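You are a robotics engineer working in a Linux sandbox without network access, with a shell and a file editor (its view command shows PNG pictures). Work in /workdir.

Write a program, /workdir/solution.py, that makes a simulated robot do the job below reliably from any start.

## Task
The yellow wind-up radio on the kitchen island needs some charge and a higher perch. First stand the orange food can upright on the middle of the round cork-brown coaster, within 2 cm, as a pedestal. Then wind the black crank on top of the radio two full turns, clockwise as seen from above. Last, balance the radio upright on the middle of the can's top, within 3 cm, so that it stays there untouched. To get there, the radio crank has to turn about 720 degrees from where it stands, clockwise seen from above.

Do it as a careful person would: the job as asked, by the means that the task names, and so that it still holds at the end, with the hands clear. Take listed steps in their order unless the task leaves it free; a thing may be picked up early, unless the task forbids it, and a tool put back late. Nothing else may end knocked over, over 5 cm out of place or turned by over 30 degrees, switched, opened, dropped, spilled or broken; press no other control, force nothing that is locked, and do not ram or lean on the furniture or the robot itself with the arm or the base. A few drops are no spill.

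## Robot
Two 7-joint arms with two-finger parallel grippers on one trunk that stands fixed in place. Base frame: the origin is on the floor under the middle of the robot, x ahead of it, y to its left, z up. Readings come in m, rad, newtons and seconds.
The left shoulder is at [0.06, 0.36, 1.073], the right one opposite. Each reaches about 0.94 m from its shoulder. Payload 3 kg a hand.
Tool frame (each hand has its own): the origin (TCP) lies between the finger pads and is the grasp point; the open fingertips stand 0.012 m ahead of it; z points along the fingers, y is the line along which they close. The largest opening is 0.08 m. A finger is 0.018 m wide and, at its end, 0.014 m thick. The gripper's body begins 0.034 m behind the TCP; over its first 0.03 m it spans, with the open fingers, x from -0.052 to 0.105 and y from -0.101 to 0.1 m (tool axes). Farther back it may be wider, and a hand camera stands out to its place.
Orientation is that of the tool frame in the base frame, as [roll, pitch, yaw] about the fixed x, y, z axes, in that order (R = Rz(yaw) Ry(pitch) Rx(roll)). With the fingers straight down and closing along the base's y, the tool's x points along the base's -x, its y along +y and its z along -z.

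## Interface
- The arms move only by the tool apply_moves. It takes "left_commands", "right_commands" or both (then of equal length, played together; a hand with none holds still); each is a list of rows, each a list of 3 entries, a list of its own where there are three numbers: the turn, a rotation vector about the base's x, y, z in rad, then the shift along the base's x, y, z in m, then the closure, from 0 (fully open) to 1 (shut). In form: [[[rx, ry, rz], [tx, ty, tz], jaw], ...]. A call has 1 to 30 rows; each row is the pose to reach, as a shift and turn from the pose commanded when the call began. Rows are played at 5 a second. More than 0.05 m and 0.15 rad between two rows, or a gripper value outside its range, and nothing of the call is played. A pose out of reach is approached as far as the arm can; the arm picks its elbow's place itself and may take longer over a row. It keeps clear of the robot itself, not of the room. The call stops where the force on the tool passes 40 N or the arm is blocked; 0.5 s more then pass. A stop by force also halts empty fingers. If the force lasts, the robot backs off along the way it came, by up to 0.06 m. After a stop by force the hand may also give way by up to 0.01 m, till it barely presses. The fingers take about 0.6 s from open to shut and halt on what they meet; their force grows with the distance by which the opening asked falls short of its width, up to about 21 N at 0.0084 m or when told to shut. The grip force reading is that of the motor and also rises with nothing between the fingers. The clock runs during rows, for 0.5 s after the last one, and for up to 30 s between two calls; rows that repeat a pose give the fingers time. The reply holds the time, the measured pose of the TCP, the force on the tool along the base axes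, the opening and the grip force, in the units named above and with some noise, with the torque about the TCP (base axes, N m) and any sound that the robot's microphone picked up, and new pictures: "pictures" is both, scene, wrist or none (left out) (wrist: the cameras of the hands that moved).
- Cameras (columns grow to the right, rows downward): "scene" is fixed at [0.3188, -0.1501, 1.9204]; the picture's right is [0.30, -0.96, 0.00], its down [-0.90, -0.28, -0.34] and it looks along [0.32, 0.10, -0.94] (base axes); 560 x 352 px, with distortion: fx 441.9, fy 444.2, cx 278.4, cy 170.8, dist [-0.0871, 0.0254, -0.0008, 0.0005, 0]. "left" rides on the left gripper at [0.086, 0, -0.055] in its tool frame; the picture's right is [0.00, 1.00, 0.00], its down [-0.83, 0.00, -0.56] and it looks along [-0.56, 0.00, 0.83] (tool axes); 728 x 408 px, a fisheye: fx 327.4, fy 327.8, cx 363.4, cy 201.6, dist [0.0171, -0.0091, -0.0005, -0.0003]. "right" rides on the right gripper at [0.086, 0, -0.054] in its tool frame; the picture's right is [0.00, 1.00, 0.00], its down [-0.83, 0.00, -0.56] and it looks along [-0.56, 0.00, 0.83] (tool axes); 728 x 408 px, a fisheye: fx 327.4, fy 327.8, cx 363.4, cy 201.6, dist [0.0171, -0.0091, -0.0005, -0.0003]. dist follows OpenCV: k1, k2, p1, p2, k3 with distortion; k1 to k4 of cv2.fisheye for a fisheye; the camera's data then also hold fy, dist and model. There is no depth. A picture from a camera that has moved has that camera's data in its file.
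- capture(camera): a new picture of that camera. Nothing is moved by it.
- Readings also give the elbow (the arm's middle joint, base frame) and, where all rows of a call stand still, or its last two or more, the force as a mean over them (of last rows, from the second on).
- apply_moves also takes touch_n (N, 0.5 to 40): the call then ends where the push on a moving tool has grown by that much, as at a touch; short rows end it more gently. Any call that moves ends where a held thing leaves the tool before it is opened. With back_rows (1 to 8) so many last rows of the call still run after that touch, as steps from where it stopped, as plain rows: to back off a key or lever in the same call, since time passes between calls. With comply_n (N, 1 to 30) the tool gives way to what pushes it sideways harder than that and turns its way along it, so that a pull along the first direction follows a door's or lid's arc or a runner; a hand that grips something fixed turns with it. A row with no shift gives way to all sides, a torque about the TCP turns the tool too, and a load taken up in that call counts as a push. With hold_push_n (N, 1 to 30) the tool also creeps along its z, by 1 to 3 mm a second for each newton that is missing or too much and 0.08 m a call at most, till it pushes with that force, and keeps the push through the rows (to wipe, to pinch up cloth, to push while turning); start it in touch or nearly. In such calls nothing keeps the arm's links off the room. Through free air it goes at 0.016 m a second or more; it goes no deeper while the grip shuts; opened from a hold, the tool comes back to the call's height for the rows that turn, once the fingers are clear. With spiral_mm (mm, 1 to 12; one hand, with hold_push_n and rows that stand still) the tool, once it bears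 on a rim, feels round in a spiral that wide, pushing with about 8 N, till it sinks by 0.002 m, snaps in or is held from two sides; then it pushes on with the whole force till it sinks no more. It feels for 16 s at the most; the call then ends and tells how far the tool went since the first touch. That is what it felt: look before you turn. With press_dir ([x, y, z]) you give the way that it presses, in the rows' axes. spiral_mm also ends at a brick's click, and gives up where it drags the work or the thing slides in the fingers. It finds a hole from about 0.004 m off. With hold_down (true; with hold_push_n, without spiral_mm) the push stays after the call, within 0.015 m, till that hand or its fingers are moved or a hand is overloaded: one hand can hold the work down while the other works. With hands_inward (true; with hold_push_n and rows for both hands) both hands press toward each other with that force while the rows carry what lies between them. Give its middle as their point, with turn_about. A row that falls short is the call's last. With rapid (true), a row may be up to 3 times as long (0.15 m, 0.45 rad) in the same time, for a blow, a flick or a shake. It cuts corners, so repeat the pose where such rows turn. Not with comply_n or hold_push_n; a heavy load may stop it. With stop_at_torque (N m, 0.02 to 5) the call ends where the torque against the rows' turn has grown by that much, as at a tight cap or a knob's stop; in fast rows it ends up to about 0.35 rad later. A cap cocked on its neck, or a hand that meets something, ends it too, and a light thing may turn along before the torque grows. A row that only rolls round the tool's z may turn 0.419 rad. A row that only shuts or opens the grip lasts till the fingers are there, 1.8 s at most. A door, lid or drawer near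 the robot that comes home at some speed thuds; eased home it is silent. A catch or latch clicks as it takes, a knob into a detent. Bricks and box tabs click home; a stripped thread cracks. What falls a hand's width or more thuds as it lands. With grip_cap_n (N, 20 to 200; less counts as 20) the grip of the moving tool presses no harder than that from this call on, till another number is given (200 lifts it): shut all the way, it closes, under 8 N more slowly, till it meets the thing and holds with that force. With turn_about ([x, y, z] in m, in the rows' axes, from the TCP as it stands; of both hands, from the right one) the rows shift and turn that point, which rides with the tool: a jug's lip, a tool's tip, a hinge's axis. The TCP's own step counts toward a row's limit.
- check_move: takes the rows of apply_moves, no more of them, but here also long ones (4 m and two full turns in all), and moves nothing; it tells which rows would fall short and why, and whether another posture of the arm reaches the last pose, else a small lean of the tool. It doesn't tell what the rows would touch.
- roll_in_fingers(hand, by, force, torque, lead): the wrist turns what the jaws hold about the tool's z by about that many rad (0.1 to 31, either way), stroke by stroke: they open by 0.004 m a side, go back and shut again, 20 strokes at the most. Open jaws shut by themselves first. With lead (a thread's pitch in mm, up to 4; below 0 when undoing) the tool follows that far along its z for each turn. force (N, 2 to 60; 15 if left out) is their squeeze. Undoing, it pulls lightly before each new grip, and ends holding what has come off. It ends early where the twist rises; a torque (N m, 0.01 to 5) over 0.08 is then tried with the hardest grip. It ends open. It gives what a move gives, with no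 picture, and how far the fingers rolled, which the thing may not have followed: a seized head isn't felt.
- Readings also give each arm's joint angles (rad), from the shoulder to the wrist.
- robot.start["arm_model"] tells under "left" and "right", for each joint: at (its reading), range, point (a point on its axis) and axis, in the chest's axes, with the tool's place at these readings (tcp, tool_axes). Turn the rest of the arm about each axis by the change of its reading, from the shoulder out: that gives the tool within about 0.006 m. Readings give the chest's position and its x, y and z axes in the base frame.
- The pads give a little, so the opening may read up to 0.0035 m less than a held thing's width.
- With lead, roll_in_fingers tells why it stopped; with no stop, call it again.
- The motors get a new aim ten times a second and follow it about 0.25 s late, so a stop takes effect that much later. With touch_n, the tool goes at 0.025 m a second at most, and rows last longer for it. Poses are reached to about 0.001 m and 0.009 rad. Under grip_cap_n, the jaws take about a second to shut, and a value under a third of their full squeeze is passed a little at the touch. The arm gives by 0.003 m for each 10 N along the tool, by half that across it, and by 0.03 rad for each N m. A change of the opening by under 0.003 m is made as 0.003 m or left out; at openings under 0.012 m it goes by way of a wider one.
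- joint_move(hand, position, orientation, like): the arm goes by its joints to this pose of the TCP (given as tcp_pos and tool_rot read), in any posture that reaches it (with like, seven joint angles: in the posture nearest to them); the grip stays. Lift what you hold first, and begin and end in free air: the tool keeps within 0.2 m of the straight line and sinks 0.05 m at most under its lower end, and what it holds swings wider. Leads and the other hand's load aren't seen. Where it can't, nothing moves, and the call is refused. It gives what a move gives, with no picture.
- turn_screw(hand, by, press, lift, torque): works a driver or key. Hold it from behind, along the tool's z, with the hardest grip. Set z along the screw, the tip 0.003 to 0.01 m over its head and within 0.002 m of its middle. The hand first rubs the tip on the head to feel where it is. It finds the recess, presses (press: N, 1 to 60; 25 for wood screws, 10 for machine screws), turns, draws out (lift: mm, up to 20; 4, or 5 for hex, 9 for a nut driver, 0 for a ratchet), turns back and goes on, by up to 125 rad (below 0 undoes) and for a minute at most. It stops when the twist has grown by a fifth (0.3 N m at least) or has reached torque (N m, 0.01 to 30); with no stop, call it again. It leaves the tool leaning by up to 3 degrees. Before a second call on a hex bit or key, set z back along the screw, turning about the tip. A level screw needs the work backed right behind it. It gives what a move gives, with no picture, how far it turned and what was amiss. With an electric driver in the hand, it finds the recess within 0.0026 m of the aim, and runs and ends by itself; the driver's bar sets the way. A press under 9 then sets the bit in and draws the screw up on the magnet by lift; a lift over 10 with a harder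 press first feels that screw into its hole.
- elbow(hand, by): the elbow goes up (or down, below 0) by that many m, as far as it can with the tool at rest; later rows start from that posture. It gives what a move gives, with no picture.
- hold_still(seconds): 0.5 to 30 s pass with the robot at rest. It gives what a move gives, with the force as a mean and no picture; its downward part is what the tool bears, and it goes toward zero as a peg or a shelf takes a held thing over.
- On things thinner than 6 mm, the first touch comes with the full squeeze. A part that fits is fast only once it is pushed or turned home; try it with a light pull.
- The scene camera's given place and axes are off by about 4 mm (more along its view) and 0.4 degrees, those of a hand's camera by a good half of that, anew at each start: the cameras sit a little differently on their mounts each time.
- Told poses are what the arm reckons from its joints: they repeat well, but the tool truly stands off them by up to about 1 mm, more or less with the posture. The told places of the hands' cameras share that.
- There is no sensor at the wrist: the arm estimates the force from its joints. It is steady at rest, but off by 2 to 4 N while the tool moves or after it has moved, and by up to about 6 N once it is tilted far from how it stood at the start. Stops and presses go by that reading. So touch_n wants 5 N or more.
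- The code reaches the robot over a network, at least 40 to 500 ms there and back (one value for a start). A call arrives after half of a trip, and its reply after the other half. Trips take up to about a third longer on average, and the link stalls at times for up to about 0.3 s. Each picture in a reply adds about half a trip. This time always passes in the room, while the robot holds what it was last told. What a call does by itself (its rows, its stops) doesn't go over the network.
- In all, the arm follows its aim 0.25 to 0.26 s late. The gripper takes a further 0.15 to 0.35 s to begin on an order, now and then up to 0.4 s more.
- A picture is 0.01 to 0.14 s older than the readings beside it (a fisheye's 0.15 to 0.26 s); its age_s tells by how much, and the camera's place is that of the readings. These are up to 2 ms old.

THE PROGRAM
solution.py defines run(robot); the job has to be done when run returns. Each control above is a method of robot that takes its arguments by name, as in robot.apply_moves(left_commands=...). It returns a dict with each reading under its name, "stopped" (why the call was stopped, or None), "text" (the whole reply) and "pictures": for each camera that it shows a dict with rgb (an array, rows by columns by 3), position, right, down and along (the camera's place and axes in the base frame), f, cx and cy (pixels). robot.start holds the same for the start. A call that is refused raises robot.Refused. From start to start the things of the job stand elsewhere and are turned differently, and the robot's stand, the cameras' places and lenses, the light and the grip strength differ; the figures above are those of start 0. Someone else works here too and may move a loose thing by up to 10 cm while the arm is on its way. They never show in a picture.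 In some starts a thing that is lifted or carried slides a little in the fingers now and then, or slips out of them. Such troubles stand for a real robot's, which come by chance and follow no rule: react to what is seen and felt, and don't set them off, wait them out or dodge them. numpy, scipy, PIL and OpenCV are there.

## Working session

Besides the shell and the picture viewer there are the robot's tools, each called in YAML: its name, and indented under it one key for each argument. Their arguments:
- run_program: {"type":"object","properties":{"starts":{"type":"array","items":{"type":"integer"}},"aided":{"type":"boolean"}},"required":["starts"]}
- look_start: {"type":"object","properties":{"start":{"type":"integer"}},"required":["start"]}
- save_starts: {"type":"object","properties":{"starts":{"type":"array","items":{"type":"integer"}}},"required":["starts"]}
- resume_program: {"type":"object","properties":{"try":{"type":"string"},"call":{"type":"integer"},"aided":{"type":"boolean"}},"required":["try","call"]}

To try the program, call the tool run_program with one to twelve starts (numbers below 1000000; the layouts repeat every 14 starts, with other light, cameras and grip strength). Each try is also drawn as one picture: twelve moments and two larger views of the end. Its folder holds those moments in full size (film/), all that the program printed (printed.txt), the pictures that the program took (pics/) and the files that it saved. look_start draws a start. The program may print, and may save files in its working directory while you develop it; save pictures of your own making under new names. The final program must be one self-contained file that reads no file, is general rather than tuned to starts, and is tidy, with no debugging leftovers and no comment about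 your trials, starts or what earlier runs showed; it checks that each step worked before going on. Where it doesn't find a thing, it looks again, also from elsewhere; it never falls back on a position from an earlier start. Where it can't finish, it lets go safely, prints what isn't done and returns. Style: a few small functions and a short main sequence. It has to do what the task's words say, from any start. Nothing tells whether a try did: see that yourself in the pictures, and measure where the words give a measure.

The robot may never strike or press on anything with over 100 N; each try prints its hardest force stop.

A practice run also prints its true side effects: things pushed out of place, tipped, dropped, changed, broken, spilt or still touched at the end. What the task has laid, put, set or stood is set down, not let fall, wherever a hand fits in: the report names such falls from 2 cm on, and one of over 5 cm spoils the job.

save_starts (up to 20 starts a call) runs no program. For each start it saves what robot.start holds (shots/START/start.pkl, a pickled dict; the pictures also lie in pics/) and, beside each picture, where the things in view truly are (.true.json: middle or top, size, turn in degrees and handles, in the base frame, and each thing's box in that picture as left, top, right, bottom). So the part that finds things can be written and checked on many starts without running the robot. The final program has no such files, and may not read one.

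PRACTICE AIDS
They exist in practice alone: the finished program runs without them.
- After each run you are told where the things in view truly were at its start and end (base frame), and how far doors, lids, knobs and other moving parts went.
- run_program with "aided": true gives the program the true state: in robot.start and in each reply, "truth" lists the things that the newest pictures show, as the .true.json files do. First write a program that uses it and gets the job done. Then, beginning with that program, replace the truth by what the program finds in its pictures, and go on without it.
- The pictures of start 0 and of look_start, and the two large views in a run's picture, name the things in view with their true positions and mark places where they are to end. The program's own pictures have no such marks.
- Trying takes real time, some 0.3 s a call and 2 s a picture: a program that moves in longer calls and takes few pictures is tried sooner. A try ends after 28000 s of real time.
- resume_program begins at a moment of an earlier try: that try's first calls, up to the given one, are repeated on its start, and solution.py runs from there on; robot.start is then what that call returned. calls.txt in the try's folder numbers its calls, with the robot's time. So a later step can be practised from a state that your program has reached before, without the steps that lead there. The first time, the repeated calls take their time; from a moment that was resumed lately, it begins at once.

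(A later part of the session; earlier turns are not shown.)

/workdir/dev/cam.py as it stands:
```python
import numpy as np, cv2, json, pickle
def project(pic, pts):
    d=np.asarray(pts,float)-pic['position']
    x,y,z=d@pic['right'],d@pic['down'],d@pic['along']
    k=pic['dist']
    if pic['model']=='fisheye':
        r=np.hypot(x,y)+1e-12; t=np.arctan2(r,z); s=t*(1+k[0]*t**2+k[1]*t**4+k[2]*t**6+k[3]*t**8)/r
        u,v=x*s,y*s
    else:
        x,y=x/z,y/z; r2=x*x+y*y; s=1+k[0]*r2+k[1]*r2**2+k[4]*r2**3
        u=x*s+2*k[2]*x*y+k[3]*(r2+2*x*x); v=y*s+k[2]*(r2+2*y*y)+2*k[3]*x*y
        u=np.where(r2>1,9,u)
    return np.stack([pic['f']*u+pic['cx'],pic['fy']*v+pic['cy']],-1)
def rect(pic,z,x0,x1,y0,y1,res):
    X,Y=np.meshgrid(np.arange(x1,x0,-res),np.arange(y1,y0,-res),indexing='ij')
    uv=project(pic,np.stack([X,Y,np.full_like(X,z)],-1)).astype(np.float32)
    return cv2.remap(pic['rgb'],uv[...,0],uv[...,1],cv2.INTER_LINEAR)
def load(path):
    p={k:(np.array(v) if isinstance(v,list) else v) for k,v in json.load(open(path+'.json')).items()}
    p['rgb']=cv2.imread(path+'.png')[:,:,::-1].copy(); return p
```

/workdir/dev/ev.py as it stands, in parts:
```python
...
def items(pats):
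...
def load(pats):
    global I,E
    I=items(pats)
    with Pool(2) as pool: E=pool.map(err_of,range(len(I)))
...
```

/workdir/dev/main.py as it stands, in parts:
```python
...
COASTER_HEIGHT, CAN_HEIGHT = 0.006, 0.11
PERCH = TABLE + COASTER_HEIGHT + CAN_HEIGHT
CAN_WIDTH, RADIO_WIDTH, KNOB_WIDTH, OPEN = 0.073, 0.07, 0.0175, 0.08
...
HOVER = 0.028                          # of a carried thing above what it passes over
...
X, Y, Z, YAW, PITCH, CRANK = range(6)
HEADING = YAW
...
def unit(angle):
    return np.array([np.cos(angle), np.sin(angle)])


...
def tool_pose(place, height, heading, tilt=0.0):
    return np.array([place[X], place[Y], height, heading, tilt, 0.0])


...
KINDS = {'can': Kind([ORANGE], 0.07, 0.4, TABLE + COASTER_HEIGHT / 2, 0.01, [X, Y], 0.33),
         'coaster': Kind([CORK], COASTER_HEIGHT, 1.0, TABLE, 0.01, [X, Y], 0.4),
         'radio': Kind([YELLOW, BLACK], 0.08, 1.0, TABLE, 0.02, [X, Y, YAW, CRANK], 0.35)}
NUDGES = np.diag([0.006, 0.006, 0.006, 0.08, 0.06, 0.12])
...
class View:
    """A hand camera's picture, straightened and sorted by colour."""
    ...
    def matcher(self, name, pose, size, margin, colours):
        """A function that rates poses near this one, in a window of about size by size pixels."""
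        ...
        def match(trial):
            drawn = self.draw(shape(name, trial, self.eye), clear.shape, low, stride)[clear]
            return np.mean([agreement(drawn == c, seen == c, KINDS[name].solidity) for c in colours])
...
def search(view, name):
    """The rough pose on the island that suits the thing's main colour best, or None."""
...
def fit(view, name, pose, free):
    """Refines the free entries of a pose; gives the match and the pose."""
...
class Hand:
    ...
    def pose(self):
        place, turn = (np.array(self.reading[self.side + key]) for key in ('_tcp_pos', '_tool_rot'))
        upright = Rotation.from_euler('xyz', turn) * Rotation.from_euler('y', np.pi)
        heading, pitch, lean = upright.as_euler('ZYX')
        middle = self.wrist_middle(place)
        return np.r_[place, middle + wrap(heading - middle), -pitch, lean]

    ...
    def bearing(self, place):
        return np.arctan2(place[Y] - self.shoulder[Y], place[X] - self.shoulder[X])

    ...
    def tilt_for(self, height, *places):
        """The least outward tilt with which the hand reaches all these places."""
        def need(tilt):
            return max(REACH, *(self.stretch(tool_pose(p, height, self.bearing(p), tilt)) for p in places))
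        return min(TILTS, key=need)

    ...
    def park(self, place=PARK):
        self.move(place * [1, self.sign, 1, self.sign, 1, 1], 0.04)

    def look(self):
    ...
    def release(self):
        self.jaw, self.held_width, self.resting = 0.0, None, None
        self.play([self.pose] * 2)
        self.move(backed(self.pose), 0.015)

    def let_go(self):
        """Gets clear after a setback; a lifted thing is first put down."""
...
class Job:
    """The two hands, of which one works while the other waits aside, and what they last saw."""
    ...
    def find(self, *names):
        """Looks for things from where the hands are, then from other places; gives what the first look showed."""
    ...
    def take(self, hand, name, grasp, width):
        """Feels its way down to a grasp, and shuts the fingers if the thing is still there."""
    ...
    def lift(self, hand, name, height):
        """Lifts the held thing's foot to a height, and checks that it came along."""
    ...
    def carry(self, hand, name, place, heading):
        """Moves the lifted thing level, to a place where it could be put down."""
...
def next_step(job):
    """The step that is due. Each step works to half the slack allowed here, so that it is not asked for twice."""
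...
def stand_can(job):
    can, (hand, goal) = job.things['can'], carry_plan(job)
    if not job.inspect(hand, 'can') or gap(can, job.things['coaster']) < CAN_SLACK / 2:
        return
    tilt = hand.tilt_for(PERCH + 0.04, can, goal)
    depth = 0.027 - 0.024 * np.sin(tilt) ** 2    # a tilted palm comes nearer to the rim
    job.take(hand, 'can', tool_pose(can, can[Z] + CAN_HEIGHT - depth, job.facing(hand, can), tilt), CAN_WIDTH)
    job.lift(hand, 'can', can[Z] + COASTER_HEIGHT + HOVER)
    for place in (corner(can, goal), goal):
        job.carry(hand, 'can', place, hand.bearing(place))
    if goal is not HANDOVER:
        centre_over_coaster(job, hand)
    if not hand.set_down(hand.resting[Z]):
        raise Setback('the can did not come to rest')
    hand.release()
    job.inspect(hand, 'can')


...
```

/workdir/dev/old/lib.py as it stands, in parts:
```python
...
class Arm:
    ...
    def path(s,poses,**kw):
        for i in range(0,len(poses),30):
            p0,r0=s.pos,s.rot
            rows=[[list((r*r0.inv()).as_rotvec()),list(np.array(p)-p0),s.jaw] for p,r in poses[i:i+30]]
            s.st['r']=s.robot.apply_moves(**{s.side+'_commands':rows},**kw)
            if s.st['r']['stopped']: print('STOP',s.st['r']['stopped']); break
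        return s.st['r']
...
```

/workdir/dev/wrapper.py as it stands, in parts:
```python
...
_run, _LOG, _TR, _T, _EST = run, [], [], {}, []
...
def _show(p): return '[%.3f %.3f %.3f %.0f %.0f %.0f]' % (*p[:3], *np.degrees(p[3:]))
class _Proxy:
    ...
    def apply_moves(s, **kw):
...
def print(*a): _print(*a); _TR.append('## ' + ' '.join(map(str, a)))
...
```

```bash
cd /workdir && cat > dev/slides.py <<'E'
import glob,re,sys
import numpy as np
for f in sorted(glob.glob('runs/*/trace.txt')):
    if int(f.split('/')[1][:3])<int(sys.argv[1]): continue
    out=[]; cur=None
    for ln in open(f):
        m=re.match(r'(\d+) ([\d.]+) ([lr]) (\S*) \[([^\]]*)\] F\[([^\]]*)\] w([\d.]+)(.*)',ln)
        if not m: continue
        n,t,s,tag,p,F,w,rest=m.groups(); p=np.array(p.split(),float); w=float(w); t=float(t)
        if tag.endswith('grip') and w>0.06: cur=dict(s=s,what='can' if 'stand' in tag else 'radio',z=p[2],t=t,w=w,last=p,end='')
        elif cur:
            if 'release' in tag:
                dz=(cur['last'][2]-cur['z'])*1e3
                out.append(f"{cur['what']}:{cur['s']} w{cur['w']:.4f} dz{dz:.0f} T{t-cur['t']:.0f}{cur['end']}"); cur=None
            else:
                cur['last']=p
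                if 'left the tool' in rest: cur['end']=' LOST'
    print(f.split('/')[1],' | '.join(out))
E
python dev/slides.py 10
```

```text
010_start0 
010_start1 
010_start11 
010_start2 
010_start3 
010_start5 
011_start2 
012_start2 
013_start0 
013_start3 
014_start0 can:l w0.0735 dz6 T14 | radio:l w0.0710 dz53 T3 LOST | radio:l w0.0710 dz122 T14
014_start3 can:l w0.0737 dz37 T7 LOST | can:l w0.0725 dz6 T16 | radio:l w0.0710 dz116 T17
015_start1 can:l w0.0721 dz6 T12 | radio:r w0.0707 dz115 T14
015_start2 can:r w0.0725 dz7 T12 | radio:r w0.0706 dz116 T15
015_start4 can:l w0.0736 dz6 T14 | radio:l w0.0710 dz0 T28 | radio:l w0.0707 dz-1 T27 | radio:l w0.0710 dz0 T29 | radio:l w0.0707 dz0 T27 | radio:l w0.0710 dz0 T27 | radio:l w0.0707 dz0 T28 | radio:l w0.0710 dz0 T27 | radio:l w0.0710 dz0 T28 | radio:l w0.0710 dz0 T28 | radio:l w0.0707 dz0 T27 | radio:l w0.0707 dz0 T27 | radio:l w0.0707 dz0 T28 | radio:l w0.0707 dz0 T28 | radio:l w0.0710 dz0 T28 | radio:l w0.0710 dz0 T27 | radio:l w0.0710 dz0 T27 | radio:l w0.0707 dz0 T28 | radio:l w0.0710 dz0 T28 | radio:l w0.0707 dz0 T27 | radio:l w0.0710 dz0 T27 | radio:l w0.0707 dz1 T28 | radio:l w0.0707 dz0 T28 | radio:l w0.0710 dz0 T27 | radio:l w0.0707 dz1 T27 | radio:l w0.0707 dz0 T28 | radio:l w0.0707 dz0 T27 | radio:l w0.0710 dz0 T27
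015_start5 
015_start6 can:l w0.0737 dz6 T14 | radio:l w0.0707 dz116 T16
015_start7 can:l w0.0736 dz6 T15 | radio:l w0.0708 dz117 T14
016_start10 can:l w0.0739 dz6 T13 | radio:l w0.0709 dz123 T15
016_start11 can:r w0.0738 dz6 T14 | radio:l w0.0707 dz115 T14
016_start12 can:l w0.0737 dz6 T14 | radio:r w0.0708 dz144 T9 LOST | radio:r w0.0708 dz120 T14
016_start13 can:r w0.0739 dz6 T14 | radio:r w0.0709 dz121 T16
016_start5 can:l w0.0734 dz6 T11 | radio:l w0.0709 dz120 T14
016_start8 can:l w0.0740 dz36 T6 | can:l w0.0722 dz6 T14 | radio:l w0.0707 dz115 T17
016_start9 can:l w0.0741 dz5 T13 | radio:r w0.0707 dz120 T13
017_start300 can:l w0.0739 dz6 T13 | radio:l w0.0708 dz116 T17
017_start301 can:l w0.0737 dz6 T14 | radio:l w0.0708 dz115 T16
017_start302 can:l w0.0740 dz6 T17 | radio:l w0.0707 dz115 T22
017_start303 can:r w0.0723 dz6 T14 | radio:r w0.0709 dz115 T15
017_start304 can:l w0.0728 dz6 T15 | radio:l w0.0706 dz116 T18
017_start305 can:r w0.0740 dz33 T5 | can:r w0.0734 dz6 T12 | radio:l w0.0709 dz116 T15
017_start306 can:l w0.0738 dz6 T16 | radio:r w0.0708 dz116 T19
017_start307 can:r w0.0739 dz35 T6 LOST | can:l w0.0737 dz6 T15 | radio:r w0.0708 dz116 T19
017_start308 can:l w0.0735 dz6 T14 | radio:l w0.0707 dz116 T17
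017_start309 can:l w0.0721 dz6 T14 | radio:r w0.0708 dz115 T19
019_start310 can:r w0.0726 dz5 T15 | radio:r w0.0707 dz116 T20
019_start311 can:l w0.0738 dz6 T17 | radio:l w0.0709 dz120 T19
019_start312 can:l w0.0737 dz6 T15 | radio:l w0.0708 dz115 T16
019_start313 can:l w0.0734 dz7 T12 | radio:l w0.0708 dz28 T6 LOST | radio:l w0.0708 dz28 T3 LOST | radio:l w0.0708 dz116 T16
019_start314 can:l w0.0738 dz6 T14 | radio:l w0.0709 dz29 T3 LOST | radio:l w0.0709 dz28 T5 LOST | radio:l w0.0709 dz78 T7 LOST | radio:l w0.0709 dz122 T15
019_start315 can:l w0.0737 dz6 T14 | radio:l w0.0707 dz116 T16
019_start316 can:l w0.0739 dz6 T14 | radio:l w0.0708 dz28 T6 LOST | radio:l w0.0709 dz121 T18
019_start317 can:r w0.0724 dz6 T12 | radio:r w0.0707 dz116 T16
019_start318 can:l w0.0727 dz6 T14 | radio:l w0.0708 dz116 T17
019_start319 can:r w0.0739 dz6 T13 | radio:l w0.0708 dz116 T16
019_start320 can:l w0.0733 dz6 T12 | radio:r w0.0710 dz116 T17
019_start321 can:l w0.0740 dz6 T12 | radio:r w0.0710 dz116 T17
021_start1400 can:l w0.0734 dz6 T12 | radio:l w0.0708 dz27 T3 LOST | radio:l w0.0708 dz121 T15
021_start1404 can:l w0.0738 dz6 T17 | radio:l w0.0711 dz116 T19
```

```bash
cd /workdir && cat > solution.py <<'E'
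def run(robot):
    print(robot.start['text'][:900])
    r = robot.apply_moves(left_commands=[[[0,0,0],[0,0,0],0.375]], pictures='wrist')
    for t in r.get('truth', []):
        if 'radio' in t['name'] or 'can' in t['name']: print(t)
E
```

```text
(no output)
```

resume_program:
  try: "020_start1404"
  call: 117
  aided: true

```text
start 1404: the program ran to its end; ended at 280 s after 1 calls; force stops 0; side effects: radio tipped; picture: runs/022_start1404/film.png
truly, at the start (base frame, m): peaches can middle [0.686, 0.024, 0.965], turned 92.0 degrees; coaster middle [0.753, 0.252, 0.913], turned 73.0 degrees; radio crank middle [0.805, -0.158, 1.021], turned to -0.0 degrees (shut 0.0, open 360.0); crank weather radio middle [0.805, -0.124, 0.958], turned -90.0 degrees
truly, at the end (base frame, m): peaches can middle [0.755, 0.25, 0.971], turned 122.0 degrees; coaster middle [0.753, 0.252, 0.913], turned 73.0 degrees; radio crank middle [0.494, 0.047, 0.928], turned to 738.7 degrees (shut 0.0, open 360.0); crank weather radio middle [0.545, 0.087, 0.959], turned -82.0 degrees; radio band dial middle [0.582, 0.05, 0.923], turned to 0.0 degrees (shut 0.0, open 120.0); cereal bowl middle [0.88, 0.1, 0.941], turned 180.0 degrees; white paper bag middle [0.94, 0.29, 0.999]; island right drawer middle [0.736, 0.011, 0.744], slid to 0.0 (shut 0.0, open 0.39); quarter coin middle [1.016, -0.073, 0.911], turned -179.0 degrees; nickel coin middle [0.998, -0.131, 0.911], turned -92.0 degrees; mug middle [1.092, 0.105, 0.958], turned -120.0 degrees; penny coin middle [1.043, -0.076, 0.911], turned 147.0 degrees; nickel coin middle [1.026, -0.11, 0.911], turned 162.0 degrees
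truly, parts that move: radio crank turns from 0 (shut) to 360 (open) degrees: -0 at the start, -0.6 to 738.7 on the way, 738.7 at the end; radio switch turns from 0 (shut) to 30 (open) degrees: -0 at the start, -0 to -0 on the way, -0 at the end; radio band dial turns from 0 (shut) to 120 (open) degrees: 0 at the start, 0 to 0 on the way, 0 at the end; kitchen scale tare button slides from 0 (shut) to 2 (open) mm: -0 at the start, -0 to -0 on the way, -0 at the end; island right drawer slides from 0 (shut) to 390 (open) mm: 0 at the start, 0 to 0 on the way, 0 at the end
time_s: 278.6
left_tcp_pos: [0.6963, 0.1016, 1.1192]
left_tool_rot: [3.135, 0.21, 1.594]
left_contact_force: [-0.3, 1.4, 0.9]
left_ft_torque: [-0.12, -0.14, -0.01]
left_grip_width: 0.0496
left_grip_force: 0.1
left_joint angles: [0.072, 0.38, 0.325, 1.48, 0.075, 1.213, -1.201]
left_elbow: [0.248, 0.32, 1.337]
right_tcp_pos: [0.4398, -0.4096, 1.3007]
right_tool_rot: [-3.141, 0.4, -2.433]
right_contact_force: [0.3, 0.0, 1.1]
right_ft_torque: [-0.19, 0.07, 0.07]
right_grip_width: 0.0799
right_grip_force: 0.2
right_joint angles: [-0.431, -0.67, 0.087, 2.183, 0.407, 1.435, -1.082]
right_elbow: [-0.0571, -0.2982, 1.372]
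left joints allow a turn about the tool's z of: [2.793, -3.316]
chest position: [-0.0002, 0.0, 1.073]
chest axes: [[1.0, 0.0, 0.0002], [0.0, 1.0, 0.0], [-0.0002, 0.0, 1.0]]
heard: thud
stopped in row 9 (left hand): the held thing left the tool; the commanded pose is now the meas
{'name': 'peaches can', 'centre': [0.755, 0.25, 0.971], 'size': [0.074, 0.072, 0.11], 'yaw': 122.0, 'tilt': 0, 'foot_top_z': [0.916, 1.026]}
{'name': 'radio crank', 'centre': [0.494, 0.047, 0.928], 'handles': [[0.489, 0.031, 0.919]], 'moves': 'turns', 'axis': [0.93, 0.13, 0.34], 'pivot': [0.497, 0.078, 0.941], 'now': 738.7, 'shut_open': [0.0, 360.0]}
{'name': 'crank weather radio', 'centre': [0.545, 0.087, 0.959], 'size': [0.18, 0.074, 0.097], 'yaw': -82.0, 'tilt': 110, 'foot_top_z': [0.907, 1.01]}
{'name': 'radio switch', 'centre': [0.573, 0.097, 0.923], 'handles': [[0.579, 0.098, 0.915]], 'moves': 'turns', 'axis': [-0.14, 0.99, 0.0], 'pivot': [0.568, 0.096, 0.93], 'now': -0.0, 'shut_open': [0.0, 30.0]}
{'name': 'radio band dial', 'centre': [0.582, 0.05, 0.923], 'handles': [[0.583, 0.05, 0.921]], 'moves': 'turns', 'axis': [-0.34, -0.05, 0.94], 'pivot': [0.579, 0.049, 0.932], 'now': 0.0, 'shut_open': [0.0, 120.0]}
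```

```bash
cd /workdir && python - <<'E'
import glob,re
for f in sorted(glob.glob('runs/*/trace.txt')):
    L=open(f).read().split('\n')
    for i,ln in enumerate(L):
        if 'left the tool' in ln:
            what='ra' if 'perch' in ln else 'ca'
            prev=[l for l in L[:i] if 'grip [' in l][-1]
            pb=[re.search(what+r'\[[^\]]*\]',l) for l in L[:i] if 'take/look' in l or 'inspect' in l]; pb=[m.group() for m in pb if m][-1]
            pa=[re.search(what+r'\[[^\]]*\]',l) for l in L[i:] if ' pic' in l]; pa=[m.group() for m in pa if m][0]
            g=lambda l:re.search(r'\[[^\]]*\]',l).group()
            print(f[5:-10],ln.split()[3],'grip',g(prev),'stop',g(ln),pb,'->',pa)
E
```

```text
014_start0 perch_radio/lift/go grip [ 0.646 -0.103  0.987] stop [ 0.647 -0.103  1.04 ] ra[0.645 -0.110 0.910 -92 0 723] -> ra[0.644 -0.109 0.910 -91 0 722]
014_start3 stand_can/carry/go grip [ 0.654 -0.132  0.996] stop [0.654 0.018 1.033] ca[0.655 -0.134 0.910 0 0 0] -> ca[0.654 -0.017 0.910 0 0 0]
016_start12 perch_radio/go grip [ 0.728 -0.184  0.987] stop [ 0.651 -0.059  1.131] ra[0.726 -0.183 0.910 -101 0 721] -> ra[0.699 -0.072 0.910 -99 0 722]
017_start307 stand_can/carry/go grip [ 0.617 -0.065  0.996] stop [ 0.546 -0.066  1.031] ca[0.618 -0.063 0.910 0 0 0] -> ca[0.574 -0.061 0.910 0 0 0]
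019_start313 perch_radio/carry/go grip [ 0.678 -0.06   0.988] stop [0.641 0.033 1.016] ra[0.680 -0.067 0.910 -77 0 724] -> ra[0.653 -0.008 0.910 -78 0 724]
019_start313 perch_radio/lift/go grip [ 0.651 -0.002  0.988] stop [ 0.651 -0.003  1.016] ra[0.653 -0.008 0.910 -78 0 724] -> ra[0.651 -0.009 0.910 -78 0 724]
019_start314 perch_radio/lift/go grip [ 0.685 -0.069  0.987] stop [ 0.685 -0.069  1.016] ra[0.685 -0.074 0.910 -82 0 722] -> ra[0.684 -0.074 0.910 -82 0 722]
019_start314 perch_radio/carry/go grip [ 0.682 -0.068  0.988] stop [0.655 0.028 1.016] ra[0.684 -0.074 0.910 -82 0 722] -> ra[0.663 -0.013 0.910 -81 0 722]
019_start314 perch_radio/lift/go grip [ 0.662 -0.007  0.988] stop [0.625 0.121 1.066] ra[0.663 -0.013 0.910 -81 0 722] -> ra[0.601 0.110 0.910 -101 0 715]
019_start316 perch_radio/carry/go grip [ 0.68  -0.061  0.988] stop [0.688 0.042 1.016] ra[0.681 -0.066 0.910 -91 0 725] -> ra[0.671 -0.012 0.910 -94 0 720]
021_start1400 perch_radio/lift/go grip [ 0.679 -0.1    0.988] stop [ 0.679 -0.1    1.015] ra[0.679 -0.106 0.910 -97 0 727] -> ra[0.678 -0.106 0.910 -97 0 726]
```

```bash
cd /workdir && cat > dev/probe.py <<'E'
import numpy as np
JAW, STEP = 0.375, 0.0116
def show(r):
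    print(r['time_s'], r['left_tcp_pos'], r['left_grip_width'], r['left_grip_force'], r['stopped'] and r['stopped'][:60])
    for t in r.get('truth', []):
        if t['name'] in ('crank weather radio',): print('  ', t['centre'], t['yaw'], t['tilt'])
def run(robot):
    show(robot.start)
    n = int(round(0.116 / STEP))
    r = robot.apply_moves(left_commands=[[[0,0,0],[0,0,STEP*(i+1)],JAW] for i in range(n)], pictures='wrist')
    show(r)
E
cp dev/probe.py solution.py
```

```text
(no output)
```

resume_program:
  try: "020_start1404"
  call: 116
  aided: true

```text
start 1404: the program ran to its end; ended at 279 s after 1 calls; force stops 0; side effects: radio was dropped, not set down; picture: runs/023_start1404/film.png
truly, at the start (base frame, m): peaches can middle [0.686, 0.024, 0.965], turned 92.0 degrees; coaster middle [0.753, 0.252, 0.913], turned 73.0 degrees; radio crank middle [0.805, -0.158, 1.021], turned to -0.0 degrees (shut 0.0, open 360.0); crank weather radio middle [0.805, -0.124, 0.958], turned -90.0 degrees
truly, at the end (base frame, m): peaches can middle [0.755, 0.25, 0.971], turned 122.0 degrees; coaster middle [0.753, 0.252, 0.913], turned 73.0 degrees; radio crank middle [0.656, 0.089, 1.021], turned to 717.9 degrees (shut 0.0, open 360.0); crank weather radio middle [0.632, 0.112, 0.958], turned -47.0 degrees; radio band dial middle [0.629, 0.051, 0.94], turned to 0.0 degrees (shut 0.0, open 120.0); cereal bowl middle [0.88, 0.1, 0.941], turned 180.0 degrees; white paper bag middle [0.94, 0.29, 0.999]; island right drawer middle [0.736, 0.011, 0.744], slid to 0.0 (shut 0.0, open 0.39); quarter coin middle [1.016, -0.073, 0.911], turned -179.0 degrees; nickel coin middle [0.998, -0.131, 0.911], turned -92.0 degrees; mug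 middle [1.092, 0.105, 0.958], turned -120.0 degrees; penny coin middle [1.043, -0.076, 0.911], turned 147.0 degrees; nickel coin middle [1.026, -0.11, 0.911], turned 162.0 degrees
truly, parts that move: radio crank turns from 0 (shut) to 360 (open) degrees: -0 at the start, -0.6 to 726.7 on the way, 717.9 at the end; radio switch turns from 0 (shut) to 30 (open) degrees: -0 at the start, -0 to -0 on the way, 0 at the end; radio band dial turns from 0 (shut) to 120 (open) degrees: 0 at the start, 0 to 0 on the way, 0 at the end; kitchen scale tare button slides from 0 (shut) to 2 (open) mm: -0 at the start, -0 to -0 on the way, -0 at the end; island right drawer slides from 0 (shut) to 390 (open) mm: 0 at the start, 0 to 0 on the way, 0 at the end
276.2 [0.6954, 0.1001, 1.0159] 0.0711 30.6 None
   [0.695, 0.094, 0.987] -89.0 0
278.5 [0.6961, 0.1005, 1.1166] 0.0496 0.2 stopped in row 9 (left hand): the held thing left the tool; 
   [0.632, 0.111, 0.96] -48.0 1
```

```bash
cd /workdir && sed -i 's/^JAW, STEP = .*/JAW, STEP = 0.23, 0.0116/' dev/probe.py && cp dev/probe.py solution.py
```

```text
(no output)
```

resume_program:
  try: "020_start1404"
  call: 116
  aided: true

```text
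start 1404: the program ran to its end; ended at 279 s after 1 calls; force stops 0; side effects: radio was dropped, not set down; picture: runs/024_start1404/film.png
truly, at the start (base frame, m): peaches can middle [0.686, 0.024, 0.965], turned 92.0 degrees; coaster middle [0.753, 0.252, 0.913], turned 73.0 degrees; radio crank middle [0.805, -0.158, 1.021], turned to -0.0 degrees (shut 0.0, open 360.0); crank weather radio middle [0.805, -0.124, 0.958], turned -90.0 degrees
truly, at the end (base frame, m): peaches can middle [0.755, 0.25, 0.971], turned 122.0 degrees; coaster middle [0.753, 0.252, 0.913], turned 73.0 degrees; radio crank middle [0.656, 0.089, 1.021], turned to 717.9 degrees (shut 0.0, open 360.0); crank weather radio middle [0.632, 0.112, 0.958], turned -47.0 degrees; radio band dial middle [0.629, 0.051, 0.94], turned to 0.0 degrees (shut 0.0, open 120.0); cereal bowl middle [0.88, 0.1, 0.941], turned 180.0 degrees; white paper bag middle [0.94, 0.29, 0.999]; island right drawer middle [0.736, 0.011, 0.744], slid to 0.0 (shut 0.0, open 0.39); quarter coin middle [1.016, -0.073, 0.911], turned -179.0 degrees; nickel coin middle [0.998, -0.131, 0.911], turned -92.0 degrees; mug middle [1.092, 0.105, 0.958], turned -120.0 degrees; penny coin middle [1.043, -0.076, 0.911], turned 147.0 degrees; nickel coin middle [1.026, -0.11, 0.911], turned 162.0 degrees
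truly, parts that move: radio crank turns from 0 (shut) to 360 (open) degrees: -0 at the start, -0 to 722.6 on the way, 717.9 at the end; radio band dial turns from 0 (shut) to 120 (open) degrees: 0 at the start, 0 to 0 on the way, 0 at the end; island right drawer slides from 0 (shut) to 390 (open) mm: 0 at the start, 0 to 0 on the way, 0 at the end; island middle top drawer slides from 0 (shut) to 390 (open) mm: 0 at the start, 0 to 0 on the way, 0 at the end
276.2 [0.6954, 0.1001, 1.0159] 0.0711 30.6 None
   [0.695, 0.094, 0.987] -89.0 0
278.5 [0.696, 0.1005, 1.1168] 0.0612 1.9 stopped in row 9 (left hand): the held thing left the tool; 
   [0.632, 0.111, 0.96] -48.0 1
```

```bash
cd /workdir && cp dev/main.py solution.py && cat > dev/toppled.py <<'E'
import sys, json, cv2, numpy as np
sys.path.insert(0,'dev')
import main as M
np.set_printoptions(precision=3,suppress=True)
def pic(p):
    j=json.load(open(p+'.json')); j['rgb']=cv2.imread(p+'.png')[:,:,::-1].copy(); return j
for n in ['139_left','152_left','154_left','157_left','158_right','160_left','163_left','169_left','172_left','178_left','181_left','186_left']:
    v=M.View(pic('runs/020_start1404/pics/'+n))
    s=M.search(v,'radio')
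    if s is None: print(n,None); continue
    m,p=M.fit(v,'radio',s,M.KINDS['radio'].free)
    parts=[v.matcher('radio',p,260,0.02,[c])(p) for c in (M.YELLOW,M.BLACK)]
    print(n,round(m,2),np.round(parts,2),p)
E
python dev/toppled.py; python dev/stats.py '01[5-9]*,021*' | grep "^('" | cut -c1-110
```

```text
139_left 0.84 [0.86 0.81] [0.682 0.052 0.91  1.609 0.    3.217]
152_left 0.53 [0.94 0.12] [ 0.553  0.086  0.91   1.657  0.    -6.539]
154_left 0.46 [0.79 0.16] [ 0.555  0.088  0.91   1.719  0.    -0.109]
157_left 0.34 [0.39 0.29] [ 0.541  0.085  0.91   1.691  0.    -0.235]
158_right 0.22 [0.31 0.13] [0.539 0.095 0.91  0.718 0.    3.062]
160_left 0.35 [0.45 0.25] [ 0.541  0.086  0.91   1.685  0.    -0.352]
163_left 0.32 [0.46 0.18] [0.561 0.124 0.91  0.115 0.    3.149]
169_left 0.36 [0.42 0.29] [ 0.541  0.086  0.91   1.693  0.    -0.276]
172_left 0.31 [0.45 0.18] [ 0.563  0.121  0.91   0.111  0.    -3.101]
178_left 0.36 [0.4  0.31] [ 0.545  0.086  0.91   1.704  0.    -0.321]
181_left 0.31 [0.44 0.17] [0.563 0.121 0.91  0.102 0.    3.19 ]
186_left 0.36 [0.46 0.25] [ 0.543  0.085  0.91   1.683  0.    -0.494]
('DR/inspect', 'radio') 38 miss 0 low 0.60 017_start300:6:r rms [2.2 1.6 0.  0.9 1.9] worst 019_start316:18:r 
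('DR/take', 'radio') 38 miss 0 low 0.49 017_start300:7:r rms [1.3 1.4 0.  0.9 1.9] worst 019_start316:19:r [-1
('PR', 'can') 48 miss 0 low 0.36 016_start11:19:r rms [16.8 18.2  3.   4.1  0. ] worst 015_start4:84:r [21.9 2
('PR/inspect', 'can') 76 miss 0 low 0.42 017_start306:17:r rms [0.8 0.7 3.  0.  0. ] worst 016_start11:15:l [2
('PR/inspect', 'coaster') 76 miss 0 low 0.85 017_start304:15:l rms [0.8 0.9 0.  0.  0. ] worst 015_start6:17:l
('PR/inspect', 'radio') 76 miss 0 low 0.76 016_start10:20:l rms [0.6 1.3 0.  0.5 0.6] worst 016_start12:18:r [
('PR/lift', 'radio') 91 miss 0 low 0.59 017_start306:21:r rms [0.6 1.3 1.9 0.4 0.5] worst 021_start1400:24:l [
('PR/set_on_can', 'radio') 14 miss 0 low 0.51 019_start320:25:r rms [ 4.8  4.1  0.   5.  45.1] worst 019_start
('PR/set_on_can/can_moved', 'can') 14 miss 0 low 0.41 019_start311:21:r rms [ 6.1 10.2  3.   7.5  0. ] worst 0
('PR/take', 'radio') 70 miss 0 low 0.69 019_start321:19:r rms [0.9 1.  0.  0.5 0.5] worst 016_start12:19:r [ 0
('PRF', 'radio') 21 miss 0 low 0.53 017_start302:22:l rms [ 2.8  4.6  0.   3.5 36.9] worst 017_start307:28:r [
('SC', 'coaster') 29 miss 0 low 0.88 017_start307:11:l rms [0.9 0.8 0.  0.  0. ] worst 015_start6:4:l [-2.8 -0
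('SC/centre_over_coaster', 'coaster') 18 miss 0 low 0.92 019_start313:4:l rms [0.9 0.8 0.  0.  0. ] worst 019_
('SC/inspect', 'can') 123 miss 2 low 0.47 016_start10:2:l rms [1.8 2.2 3.  3.8 0. ] worst 017_start307:5:l [ 3
('SC/inspect', 'coaster') 126 miss 5 low 0.64 017_start307:1:r rms [1.9 2.6 0.  0.  0. ] worst 021_start1400:2
('SC/lift', 'can') 39 miss 0 low 0.61 016_start9:7:l rms [1.9 1.3 4.9 0.  0. ] worst 017_start305:3:r [-4.8 -1
('SC/take', 'can') 41 miss 1 low 0.63 015_start1:2:l rms [1.2 1.2 3.  0.  0. ] worst 015_start6:2:l [ 0.4 -5.2
('WC/inspect', 'radio') 150 miss 0 low 0.59 019_start311:13:r rms [1.5 1.3 0.  0.5 1. ] worst 021_start1400:14
('WC/take', 'radio') 113 miss 0 low 0.50 015_start6:11:r rms [1.5 1.3 0.  0.5 1. ] worst 019_start316:16:r [5.
('find', 'can') 37 miss 0 low 0.35 017_start300:0:r rms [4.1 3.6 3.  0.  0. ] worst 015_start4:0:r [10.8  4.9]
('find', 'coaster') 40 miss 3 low 0.69 017_start300:0:r rms [3.7 6.5 0.  0.  0. ] worst 019_start312:0:r [  0.
('find', 'radio') 37 miss 0 low 0.50 017_start300:0:r rms [3.9 4.4 0.  1.9 4.8] worst 016_start10:0:r [-9.4 -4
```

```bash
cd /workdir && python - <<'E'
s=open('dev/main.py').read()
s=s.replace("[X, Y, YAW, CRANK], 0.35)}","[X, Y, YAW, CRANK], 0.43)}")
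s=s.replace("    depth = 0.027 - 0.024 * np.sin(tilt) ** 2    # a tilted palm comes nearer to the rim\n",
"    depth = 0.017 - 0.005 * np.sin(tilt)    # so shallow that a sliding can is lost before it drags on anything\n")
open('dev/main.py','w').write(s)
E
cat > dev/drop_can.py <<'E'


# ======== harness: drops the can near the coaster, and lets the program recover ========
def _run(robot):
    rng = np.random.default_rng()
    job = Job(robot)
    for hand in job.hands: hand.park()
    job.find(*KINDS)
    for k in range(6):
        n = 0
        for n in range(1, 9):
            try: stand_can(job)
            except (Setback, robot.Refused) as e:
                print('  again:', e); job.mishaps += 1; job.active.let_go()
            except Hopeless as e:
                print('hopeless', e); return
            if next_step(job) is not stand_can: break
        print(f'round {k}: {n} steps', {k: _show(v) for k, v in _T.items() if k != 'radio'})
        if k == 5 or next_step(job) is stand_can: return
        can, hand = job.things['can'], job.active
        tilt = hand.tilt_for(PERCH + 0.04, can)
        try:
            job.take(hand, 'can', tool_pose(can, can[Z] + CAN_HEIGHT - 0.013, hand.bearing(can), tilt), CAN_WIDTH)
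            job.lift(hand, 'can', can[Z] + HOVER + 0.003)
            d = rng.uniform(0.035, 0.075); a = rng.choice([-1, 1]) * rng.uniform(1.2, 3.1 if can[X] > 0.62 else 1.6)
            job.carry(hand, 'can', job.things['coaster'][:2] + d * unit(a), hand.pose[HEADING])
            hand.release(); hand.look()
            print(f'dropped d={d:.3f} a={np.degrees(a):.0f}', _show(_T['can']) if 'can' in _T else None)
        except Setback as e:
            print('harness setback', e); job.active.let_go()
E
cat dev/main.py dev/wrapper.py dev/drop_can.py > solution.py
```

```text
(no output)
```

run_program:
  starts: [302,303,304]
  aided: true

```text
start 302: the program ran to its end; ended at 215 s after 107 calls; force stops 0; side effects: none; picture: runs/025_start302/film.png
truly, at the start (base frame, m): peaches can middle [0.617, 0.14, 0.965], turned 117.0 degrees; coaster middle [0.708, 0.346, 0.913], turned 16.0 degrees; radio crank middle [0.804, -0.163, 1.021], turned to -0.0 degrees (shut 0.0, open 360.0); crank weather radio middle [0.804, -0.129, 0.958], turned -90.0 degrees; radio band dial middle [0.76, -0.171, 0.94], turned to 0.0 degrees (shut 0.0, open 120.0); radio switch middle [0.76, -0.123, 0.943], turned to -0.0 degrees (shut 0.0, open 30.0)
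truly, at the end (base frame, m): peaches can middle [0.705, 0.297, 0.969], turned 153.0 degrees; coaster middle [0.73, 0.357, 0.913], turned 20.0 degrees; radio crank middle [0.804, -0.163, 1.021], turned to -0.0 degrees (shut 0.0, open 360.0); crank weather radio middle [0.804, -0.129, 0.958], turned -90.0 degrees; white paper bag middle [0.94, 0.29, 0.999]; cereal bowl middle [0.88, 0.1, 0.941], turned 180.0 degrees; kitchen scale tare button middle [0.803, 0.568, 0.941], slid to -0.0 (shut 0.0, open 0.002); island middle top drawer middle [0.736, 0.415, 0.744], slid to 0.0 (shut 0.0, open 0.39); kitchen scale middle [0.88, 0.62, 0.925], turned -90.0 degrees
truly, parts that move: radio crank turns from 0 (shut) to 360 (open) degrees: -0 at the start, -0 to -0 on the way, -0 at the end; radio band dial turns from 0 (shut) to 120 (open) degrees: 0 at the start, 0 to 0 on the way, 0 at the end; radio switch turns from 0 (shut) to 30 (open) degrees: -0 at the start, -0 to -0 on the way, -0 at the end; island right drawer slides from 0 (shut) to 390 (open) mm: 0 at the start, 0 to 0 on the way, 0 at the end; island middle top drawer slides from 0 (shut) to 390 (open) mm: 0 at the start, 0 to 0 on the way, 0 at the end; kitchen scale tare button slides from 0 (shut) to 2 (open) mm: -0 at the start, -0 to -0 on the way, -0 at the end
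round 0: 1 steps {'can': '[0.709 0.345 0.916 0 0 0]', 'coaster': '[0.708 0.346 0.910 0 0 0]'}
dropped d=0.068 a=-148 [0.659 0.320 0.909 0 5 0]
round 1: 1 steps {'can': '[0.734 0.358 0.916 0 0 0]', 'coaster': '[0.730 0.356 0.910 0 0 0]'}
dropped d=0.059 a=-112 [0.705 0.297 0.910 0 7 0]
  again: the fingers did not get around the can
  again: the fingers did not get around the can
  again: the fingers did not get around the can
  again: the fingers did not get around the can
  again: the fingers did not get around the can
  again: the fingers did not get around the can
  again: the fingers did not get around the can
  again: the fingers did not get around the can
round 2: 8 steps {'can': '[0.705 0.297 0.910 0 7 0]', 'coaster': '[0.730 0.357 0.910 0 0 0]'}

start 303: the program ran to its end; ended at 130 s after 79 calls; force stops 0; side effects: peaches can was let fall 3 cm into its place; picture: runs/025_start303/film.png
truly, at the start (base frame, m): peaches can middle [0.706, -0.041, 0.965], turned -1.0 degrees; coaster middle [0.61, 0.099, 0.913], turned -81.0 degrees; radio crank middle [0.881, -0.153, 1.021], turned to -0.0 degrees (shut 0.0, open 360.0); crank weather radio middle [0.881, -0.119, 0.958], turned -90.0 degrees
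truly, at the end (base frame, m): peaches can middle [0.616, 0.163, 0.969], turned 13.0 degrees; coaster middle [0.609, 0.094, 0.913], turned -83.0 degrees; radio crank middle [0.881, -0.153, 1.021], turned to -0.0 degrees (shut 0.0, open 360.0); crank weather radio middle [0.881, -0.119, 0.958], turned -90.0 degrees; cereal bowl middle [0.88, 0.1, 0.941], turned 180.0 degrees; white paper bag middle [0.94, 0.29, 0.999]; radio switch middle [0.837, -0.113, 0.943], turned to -0.0 degrees (shut 0.0, open 30.0); island right drawer middle [0.736, 0.011, 0.744], slid to 0.0 (shut 0.0, open 0.39); radio band dial middle [0.837, -0.161, 0.94], turned to 0.0 degrees (shut 0.0, open 120.0)
truly, parts that move: radio crank turns from 0 (shut) to 360 (open) degrees: -0 at the start, -0 to -0 on the way, -0 at the end; radio switch turns from 0 (shut) to 30 (open) degrees: -0 at the start, -0 to -0 on the way, -0 at the end; radio band dial turns from 0 (shut) to 120 (open) degrees: 0 at the start, 0 to 0 on the way, 0 at the end; island right drawer slides from 0 (shut) to 390 (open) mm: 0 at the start, 0 to 0 on the way, 0 at the end
round 0: 1 steps {'can': '[0.614 0.099 0.916 0 0 0]', 'coaster': '[0.610 0.099 0.910 0 0 0]'}
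dropped d=0.071 a=85 [0.617 0.163 0.909 0 7 0]
  again: the fingers did not get around the can
  again: the fingers did not get around the can
  again: the fingers did not get around the can
  again: the fingers did not get around the can
  again: the fingers did not get around the can
  again: the fingers did not get around the can
  again: the fingers did not get around the can
  again: the fingers did not get around the can
round 1: 8 steps {'can': '[0.617 0.163 0.909 0 7 0]', 'coaster': '[0.609 0.094 0.910 0 0 0]'}

start 304: the program ran to its end; ended at 335 s after 198 calls; force stops 0; side effects: none; picture: runs/025_start304/film.png
truly, at the start (base frame, m): peaches can middle [0.693, -0.05, 0.965], turned 41.0 degrees; coaster middle [0.656, 0.225, 0.913], turned 94.0 degrees; radio crank middle [0.797, -0.091, 1.021], turned to -0.0 degrees (shut 0.0, open 360.0); crank weather radio middle [0.797, -0.057, 0.958], turned -90.0 degrees
truly, at the end (base frame, m): peaches can middle [0.649, 0.29, 0.969], turned 138.0 degrees; coaster middle [0.658, 0.22, 0.913], turned 94.0 degrees; radio crank middle [0.797, -0.091, 1.021], turned to -0.0 degrees (shut 0.0, open 360.0); crank weather radio middle [0.797, -0.057, 0.958], turned -90.0 degrees; white paper bag middle [0.94, 0.34, 0.999]; cereal bowl middle [0.88, 0.15, 0.941], turned 180.0 degrees; radio switch middle [0.753, -0.051, 0.943], turned to -0.0 degrees (shut 0.0, open 30.0); kitchen scale tare button middle [0.803, 0.618, 0.941], slid to -0.0 (shut 0.0, open 0.002); island middle top drawer middle [0.736, 0.465, 0.744], slid to 0.0 (shut 0.0, open 0.39); radio band dial middle [0.753, -0.099, 0.94], turned to 0.0 degrees (shut 0.0, open 120.0); island right drawer middle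 [0.736, 0.062, 0.744], slid to 0.0 (shut 0.0, open 0.39)
truly, parts that move: radio crank turns from 0 (shut) to 360 (open) degrees: -0 at the start, -0 to -0 on the way, -0 at the end; radio switch turns from 0 (shut) to 30 (open) degrees: -0 at the start, -0 to -0 on the way, -0 at the end; radio band dial turns from 0 (shut) to 120 (open) degrees: 0 at the start, 0 to 0 on the way, 0 at the end; island right drawer slides from 0 (shut) to 390 (open) mm: 0 at the start, 0 to 0 on the way, 0 at the end; island middle top drawer slides from 0 (shut) to 390 (open) mm: 0 at the start, 0 to 0 on the way, 0 at the end; kitchen scale tare button slides from 0 (shut) to 2 (open) mm: -0 at the start, -0 to -0 on the way, -0 at the end
  again: the can is no longer between the fingers
round 0: 3 steps {'can': '[0.657 0.225 0.916 0 0 0]', 'coaster': '[0.656 0.225 0.910 0 0 0]'}
dropped d=0.042 a=-148 [0.620 0.203 0.916 0 0 0]
round 1: 1 steps {'can': '[0.655 0.224 0.916 0 0 0]', 'coaster': '[0.656 0.225 0.910 0 0 0]'}
dropped d=0.055 a=-75 [0.671 0.165 0.909 0 8 0]
round 2: 1 steps {'can': '[0.649 0.230 0.916 0 0 0]', 'coaster': '[0.656 0.225 0.910 0 0 0]'}
dropped d=0.040 a=-100 [0.644 0.185 0.916 0 0 0]
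round 3: 1 steps {'can': '[0.656 0.224 0.916 0 0 0]', 'coaster': '[0.656 0.225 0.910 0 0 0]'}
dropped d=0.047 a=-148 [0.615 0.201 0.916 0 0 0]
round 4: 1 steps {'can': '[0.655 0.225 0.916 0 0 0]', 'coaster': '[0.656 0.225 0.910 0 0 0]'}
dropped d=0.053 a=92 [0.649 0.290 0.908 0 7 0]
  again: the fingers did not get around the can
  again: the fingers did not get around the can
  again: the fingers did not get around the can
  again: the fingers did not get around the can
  again: the fingers did not get around the can
  again: the fingers did not get around the can
  again: the fingers did not get around the can
  again: the fingers did not get around the can
round 5: 8 steps {'can': '[0.649 0.290 0.908 0 7 0]', 'coaster': '[0.658 0.220 0.910 0 0 0]'}
```

```bash
cd /workdir && python dev/tr.py '025_start302' | sed -n 1,32p | cut -c1-170; python - <<'E'
import glob,json,numpy as np
R={}
for f in glob.glob('shots/*/pics/*.true.json')+glob.glob('shots/*/*.true.json'):
    j=json.load(open(f)); j=j if isinstance(j,list) else j.get('things',j)
    for t in j:
        if t['name']=='coaster': R[f.split('/')[1]]=t['centre'][:2]
P=np.array(list(R.values())); d=np.minimum(np.hypot(P[:,0]-.06,P[:,1]-.36),np.hypot(P[:,0]-.06,P[:,1]+.36))
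print(len(P),P.min(0),P.max(0),np.sort(d).round(2))
E
```

```text
===== 025_start302
3r p0 _run [0.804 -0.131 0.910 -90 0 -0] ca 0.56[7 6] co 0.05[303 -620] ra 0.60[6 1 -1 0 4]
4l p1 _run [0.804 -0.131 0.910 -90 0 -0] co 0.91[-1 -0]
7l p2 _run/SC/inspect [0.804 -0.131 0.910 -90 0 -0] ca 0.90[-1 1] co 0.94[-0 -0]
10l p3 _run/SC/take [0.804 -0.131 0.910 -90 0 -0] ca 0.90[0 -0]
13l p4 _run/SC/lift [0.804 -0.131 0.910 -90 0 -0] ca 0.87[-2 1 z6]
16l p5 _run/SC/centre_over_coaster [0.804 -0.131 0.910 -90 0 -0] co 0.94[-0 -0]
22l p6 _run/SC/inspect [0.804 -0.131 0.910 -90 0 -0] ca 0.89[1 0] co 0.93[-0 -0]
## round 0: 1 steps {'can': '[0.709 0.345 0.916 0 0 0]', 'coaster': '[0.708 0.346 0.910 0 0 0]'}
25l p7 _run/take [0.804 -0.131 0.910 -90 0 -0] ca 0.80[2 0]
28l p8 _run/lift [0.804 -0.131 0.910 -90 0 -0] ca 0.88[1 -0]
32l p9 _run [0.804 -0.131 0.910 -90 0 -0] 
## dropped d=0.068 a=-148 [0.659 0.320 0.909 0 5 0]
34l p10 _run/SC/inspect [0.804 -0.131 0.910 -90 0 -0] ca 0.79[-5 -2 z4] co 0.95[-3 -2]
37l p11 _run/SC/take [0.804 -0.131 0.910 -90 0 -0] ca 0.85[-2 -0 z4]
40l p12 _run/SC/lift [0.804 -0.131 0.910 -90 0 -0] ca 0.83[-5 -2 z6]
43l p13 _run/SC/centre_over_coaster [0.804 -0.131 0.910 -90 0 -0] co 0.94[-1 -0]
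49l p14 _run/SC/inspect [0.804 -0.131 0.910 -90 0 -0] ca 0.86[1 -0] co 0.93[-1 0]
## round 1: 1 steps {'can': '[0.734 0.358 0.916 0 0 0]', 'coaster': '[0.730 0.356 0.910 0 0 0]'}
52l p15 _run/take [0.804 -0.131 0.910 -90 0 -0] ca 0.79[2 1]
55l p16 _run/lift [0.804 -0.131 0.910 -90 0 -0] ca 0.89[0 0]
59l p17 _run [0.804 -0.131 0.910 -90 0 -0] 
## dropped d=0.059 a=-112 [0.705 0.297 0.910 0 7 0]
61l p18 _run/SC/inspect [0.804 -0.131 0.910 -90 0 -0] ca 0.76[1 -0] co 0.95[-2 -1]
63 125.9 l _run/stand_can/take [0.707 0.296 1.032] F[-0.4 -1.2  3.1] w0.0799 STOP stopped in row 14 (left hand): the force on the tool changed by as muc
##   again: the fingers did not get around the can
67l p19 _run/SC/inspect [0.804 -0.131 0.910 -90 0 -0] ca 0.75[2 1] co 0.95[-2 -2]
69 137.8 l _run/stand_can/take [0.708 0.297 1.033] F[ 0.4 -1.5  1.6] w0.0799 STOP stopped in row 14 (left hand): the force on the tool changed by as muc
##   again: the fingers did not get around the can
73l p20 _run/SC/inspect [0.804 -0.131 0.910 -90 0 -0] ca 0.74[1 -0] co 0.94[-1 -1]
75 150.6 l _run/stand_can/take [0.707 0.296 1.031] F[-0.3 -1.4  1.7] w0.0799 STOP stopped in row 14 (left hand): the force on the tool changed by as muc
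##   again: the fingers did not get around the can
80 [0.543 0.022] [0.758 0.346] [0.53 0.53 0.53 0.53 0.53 0.54 0.54 0.54 0.54 0.54 0.54 0.54 0.54 0.54
 0.54 0.54 0.54 0.54 0.55 0.55 0.55 0.55 0.55 0.58 0.58 0.58 0.58 0.58
 0.58 0.59 0.59 0.59 0.59 0.59 0.59 0.59 0.59 0.61 0.61 0.61 0.61 0.61
 0.61 0.61 0.61 0.61 0.63 0.63 0.63 0.64 0.64 0.64 0.64 0.64 0.64 0.65
 0.65 0.65 0.65 0.65 0.65 0.7  0.7  0.7  0.7  0.7  0.7  0.7  0.71 0.71
 0.71 0.71 0.71 0.72 0.72 0.72 0.72 0.72 0.72 0.72]
```

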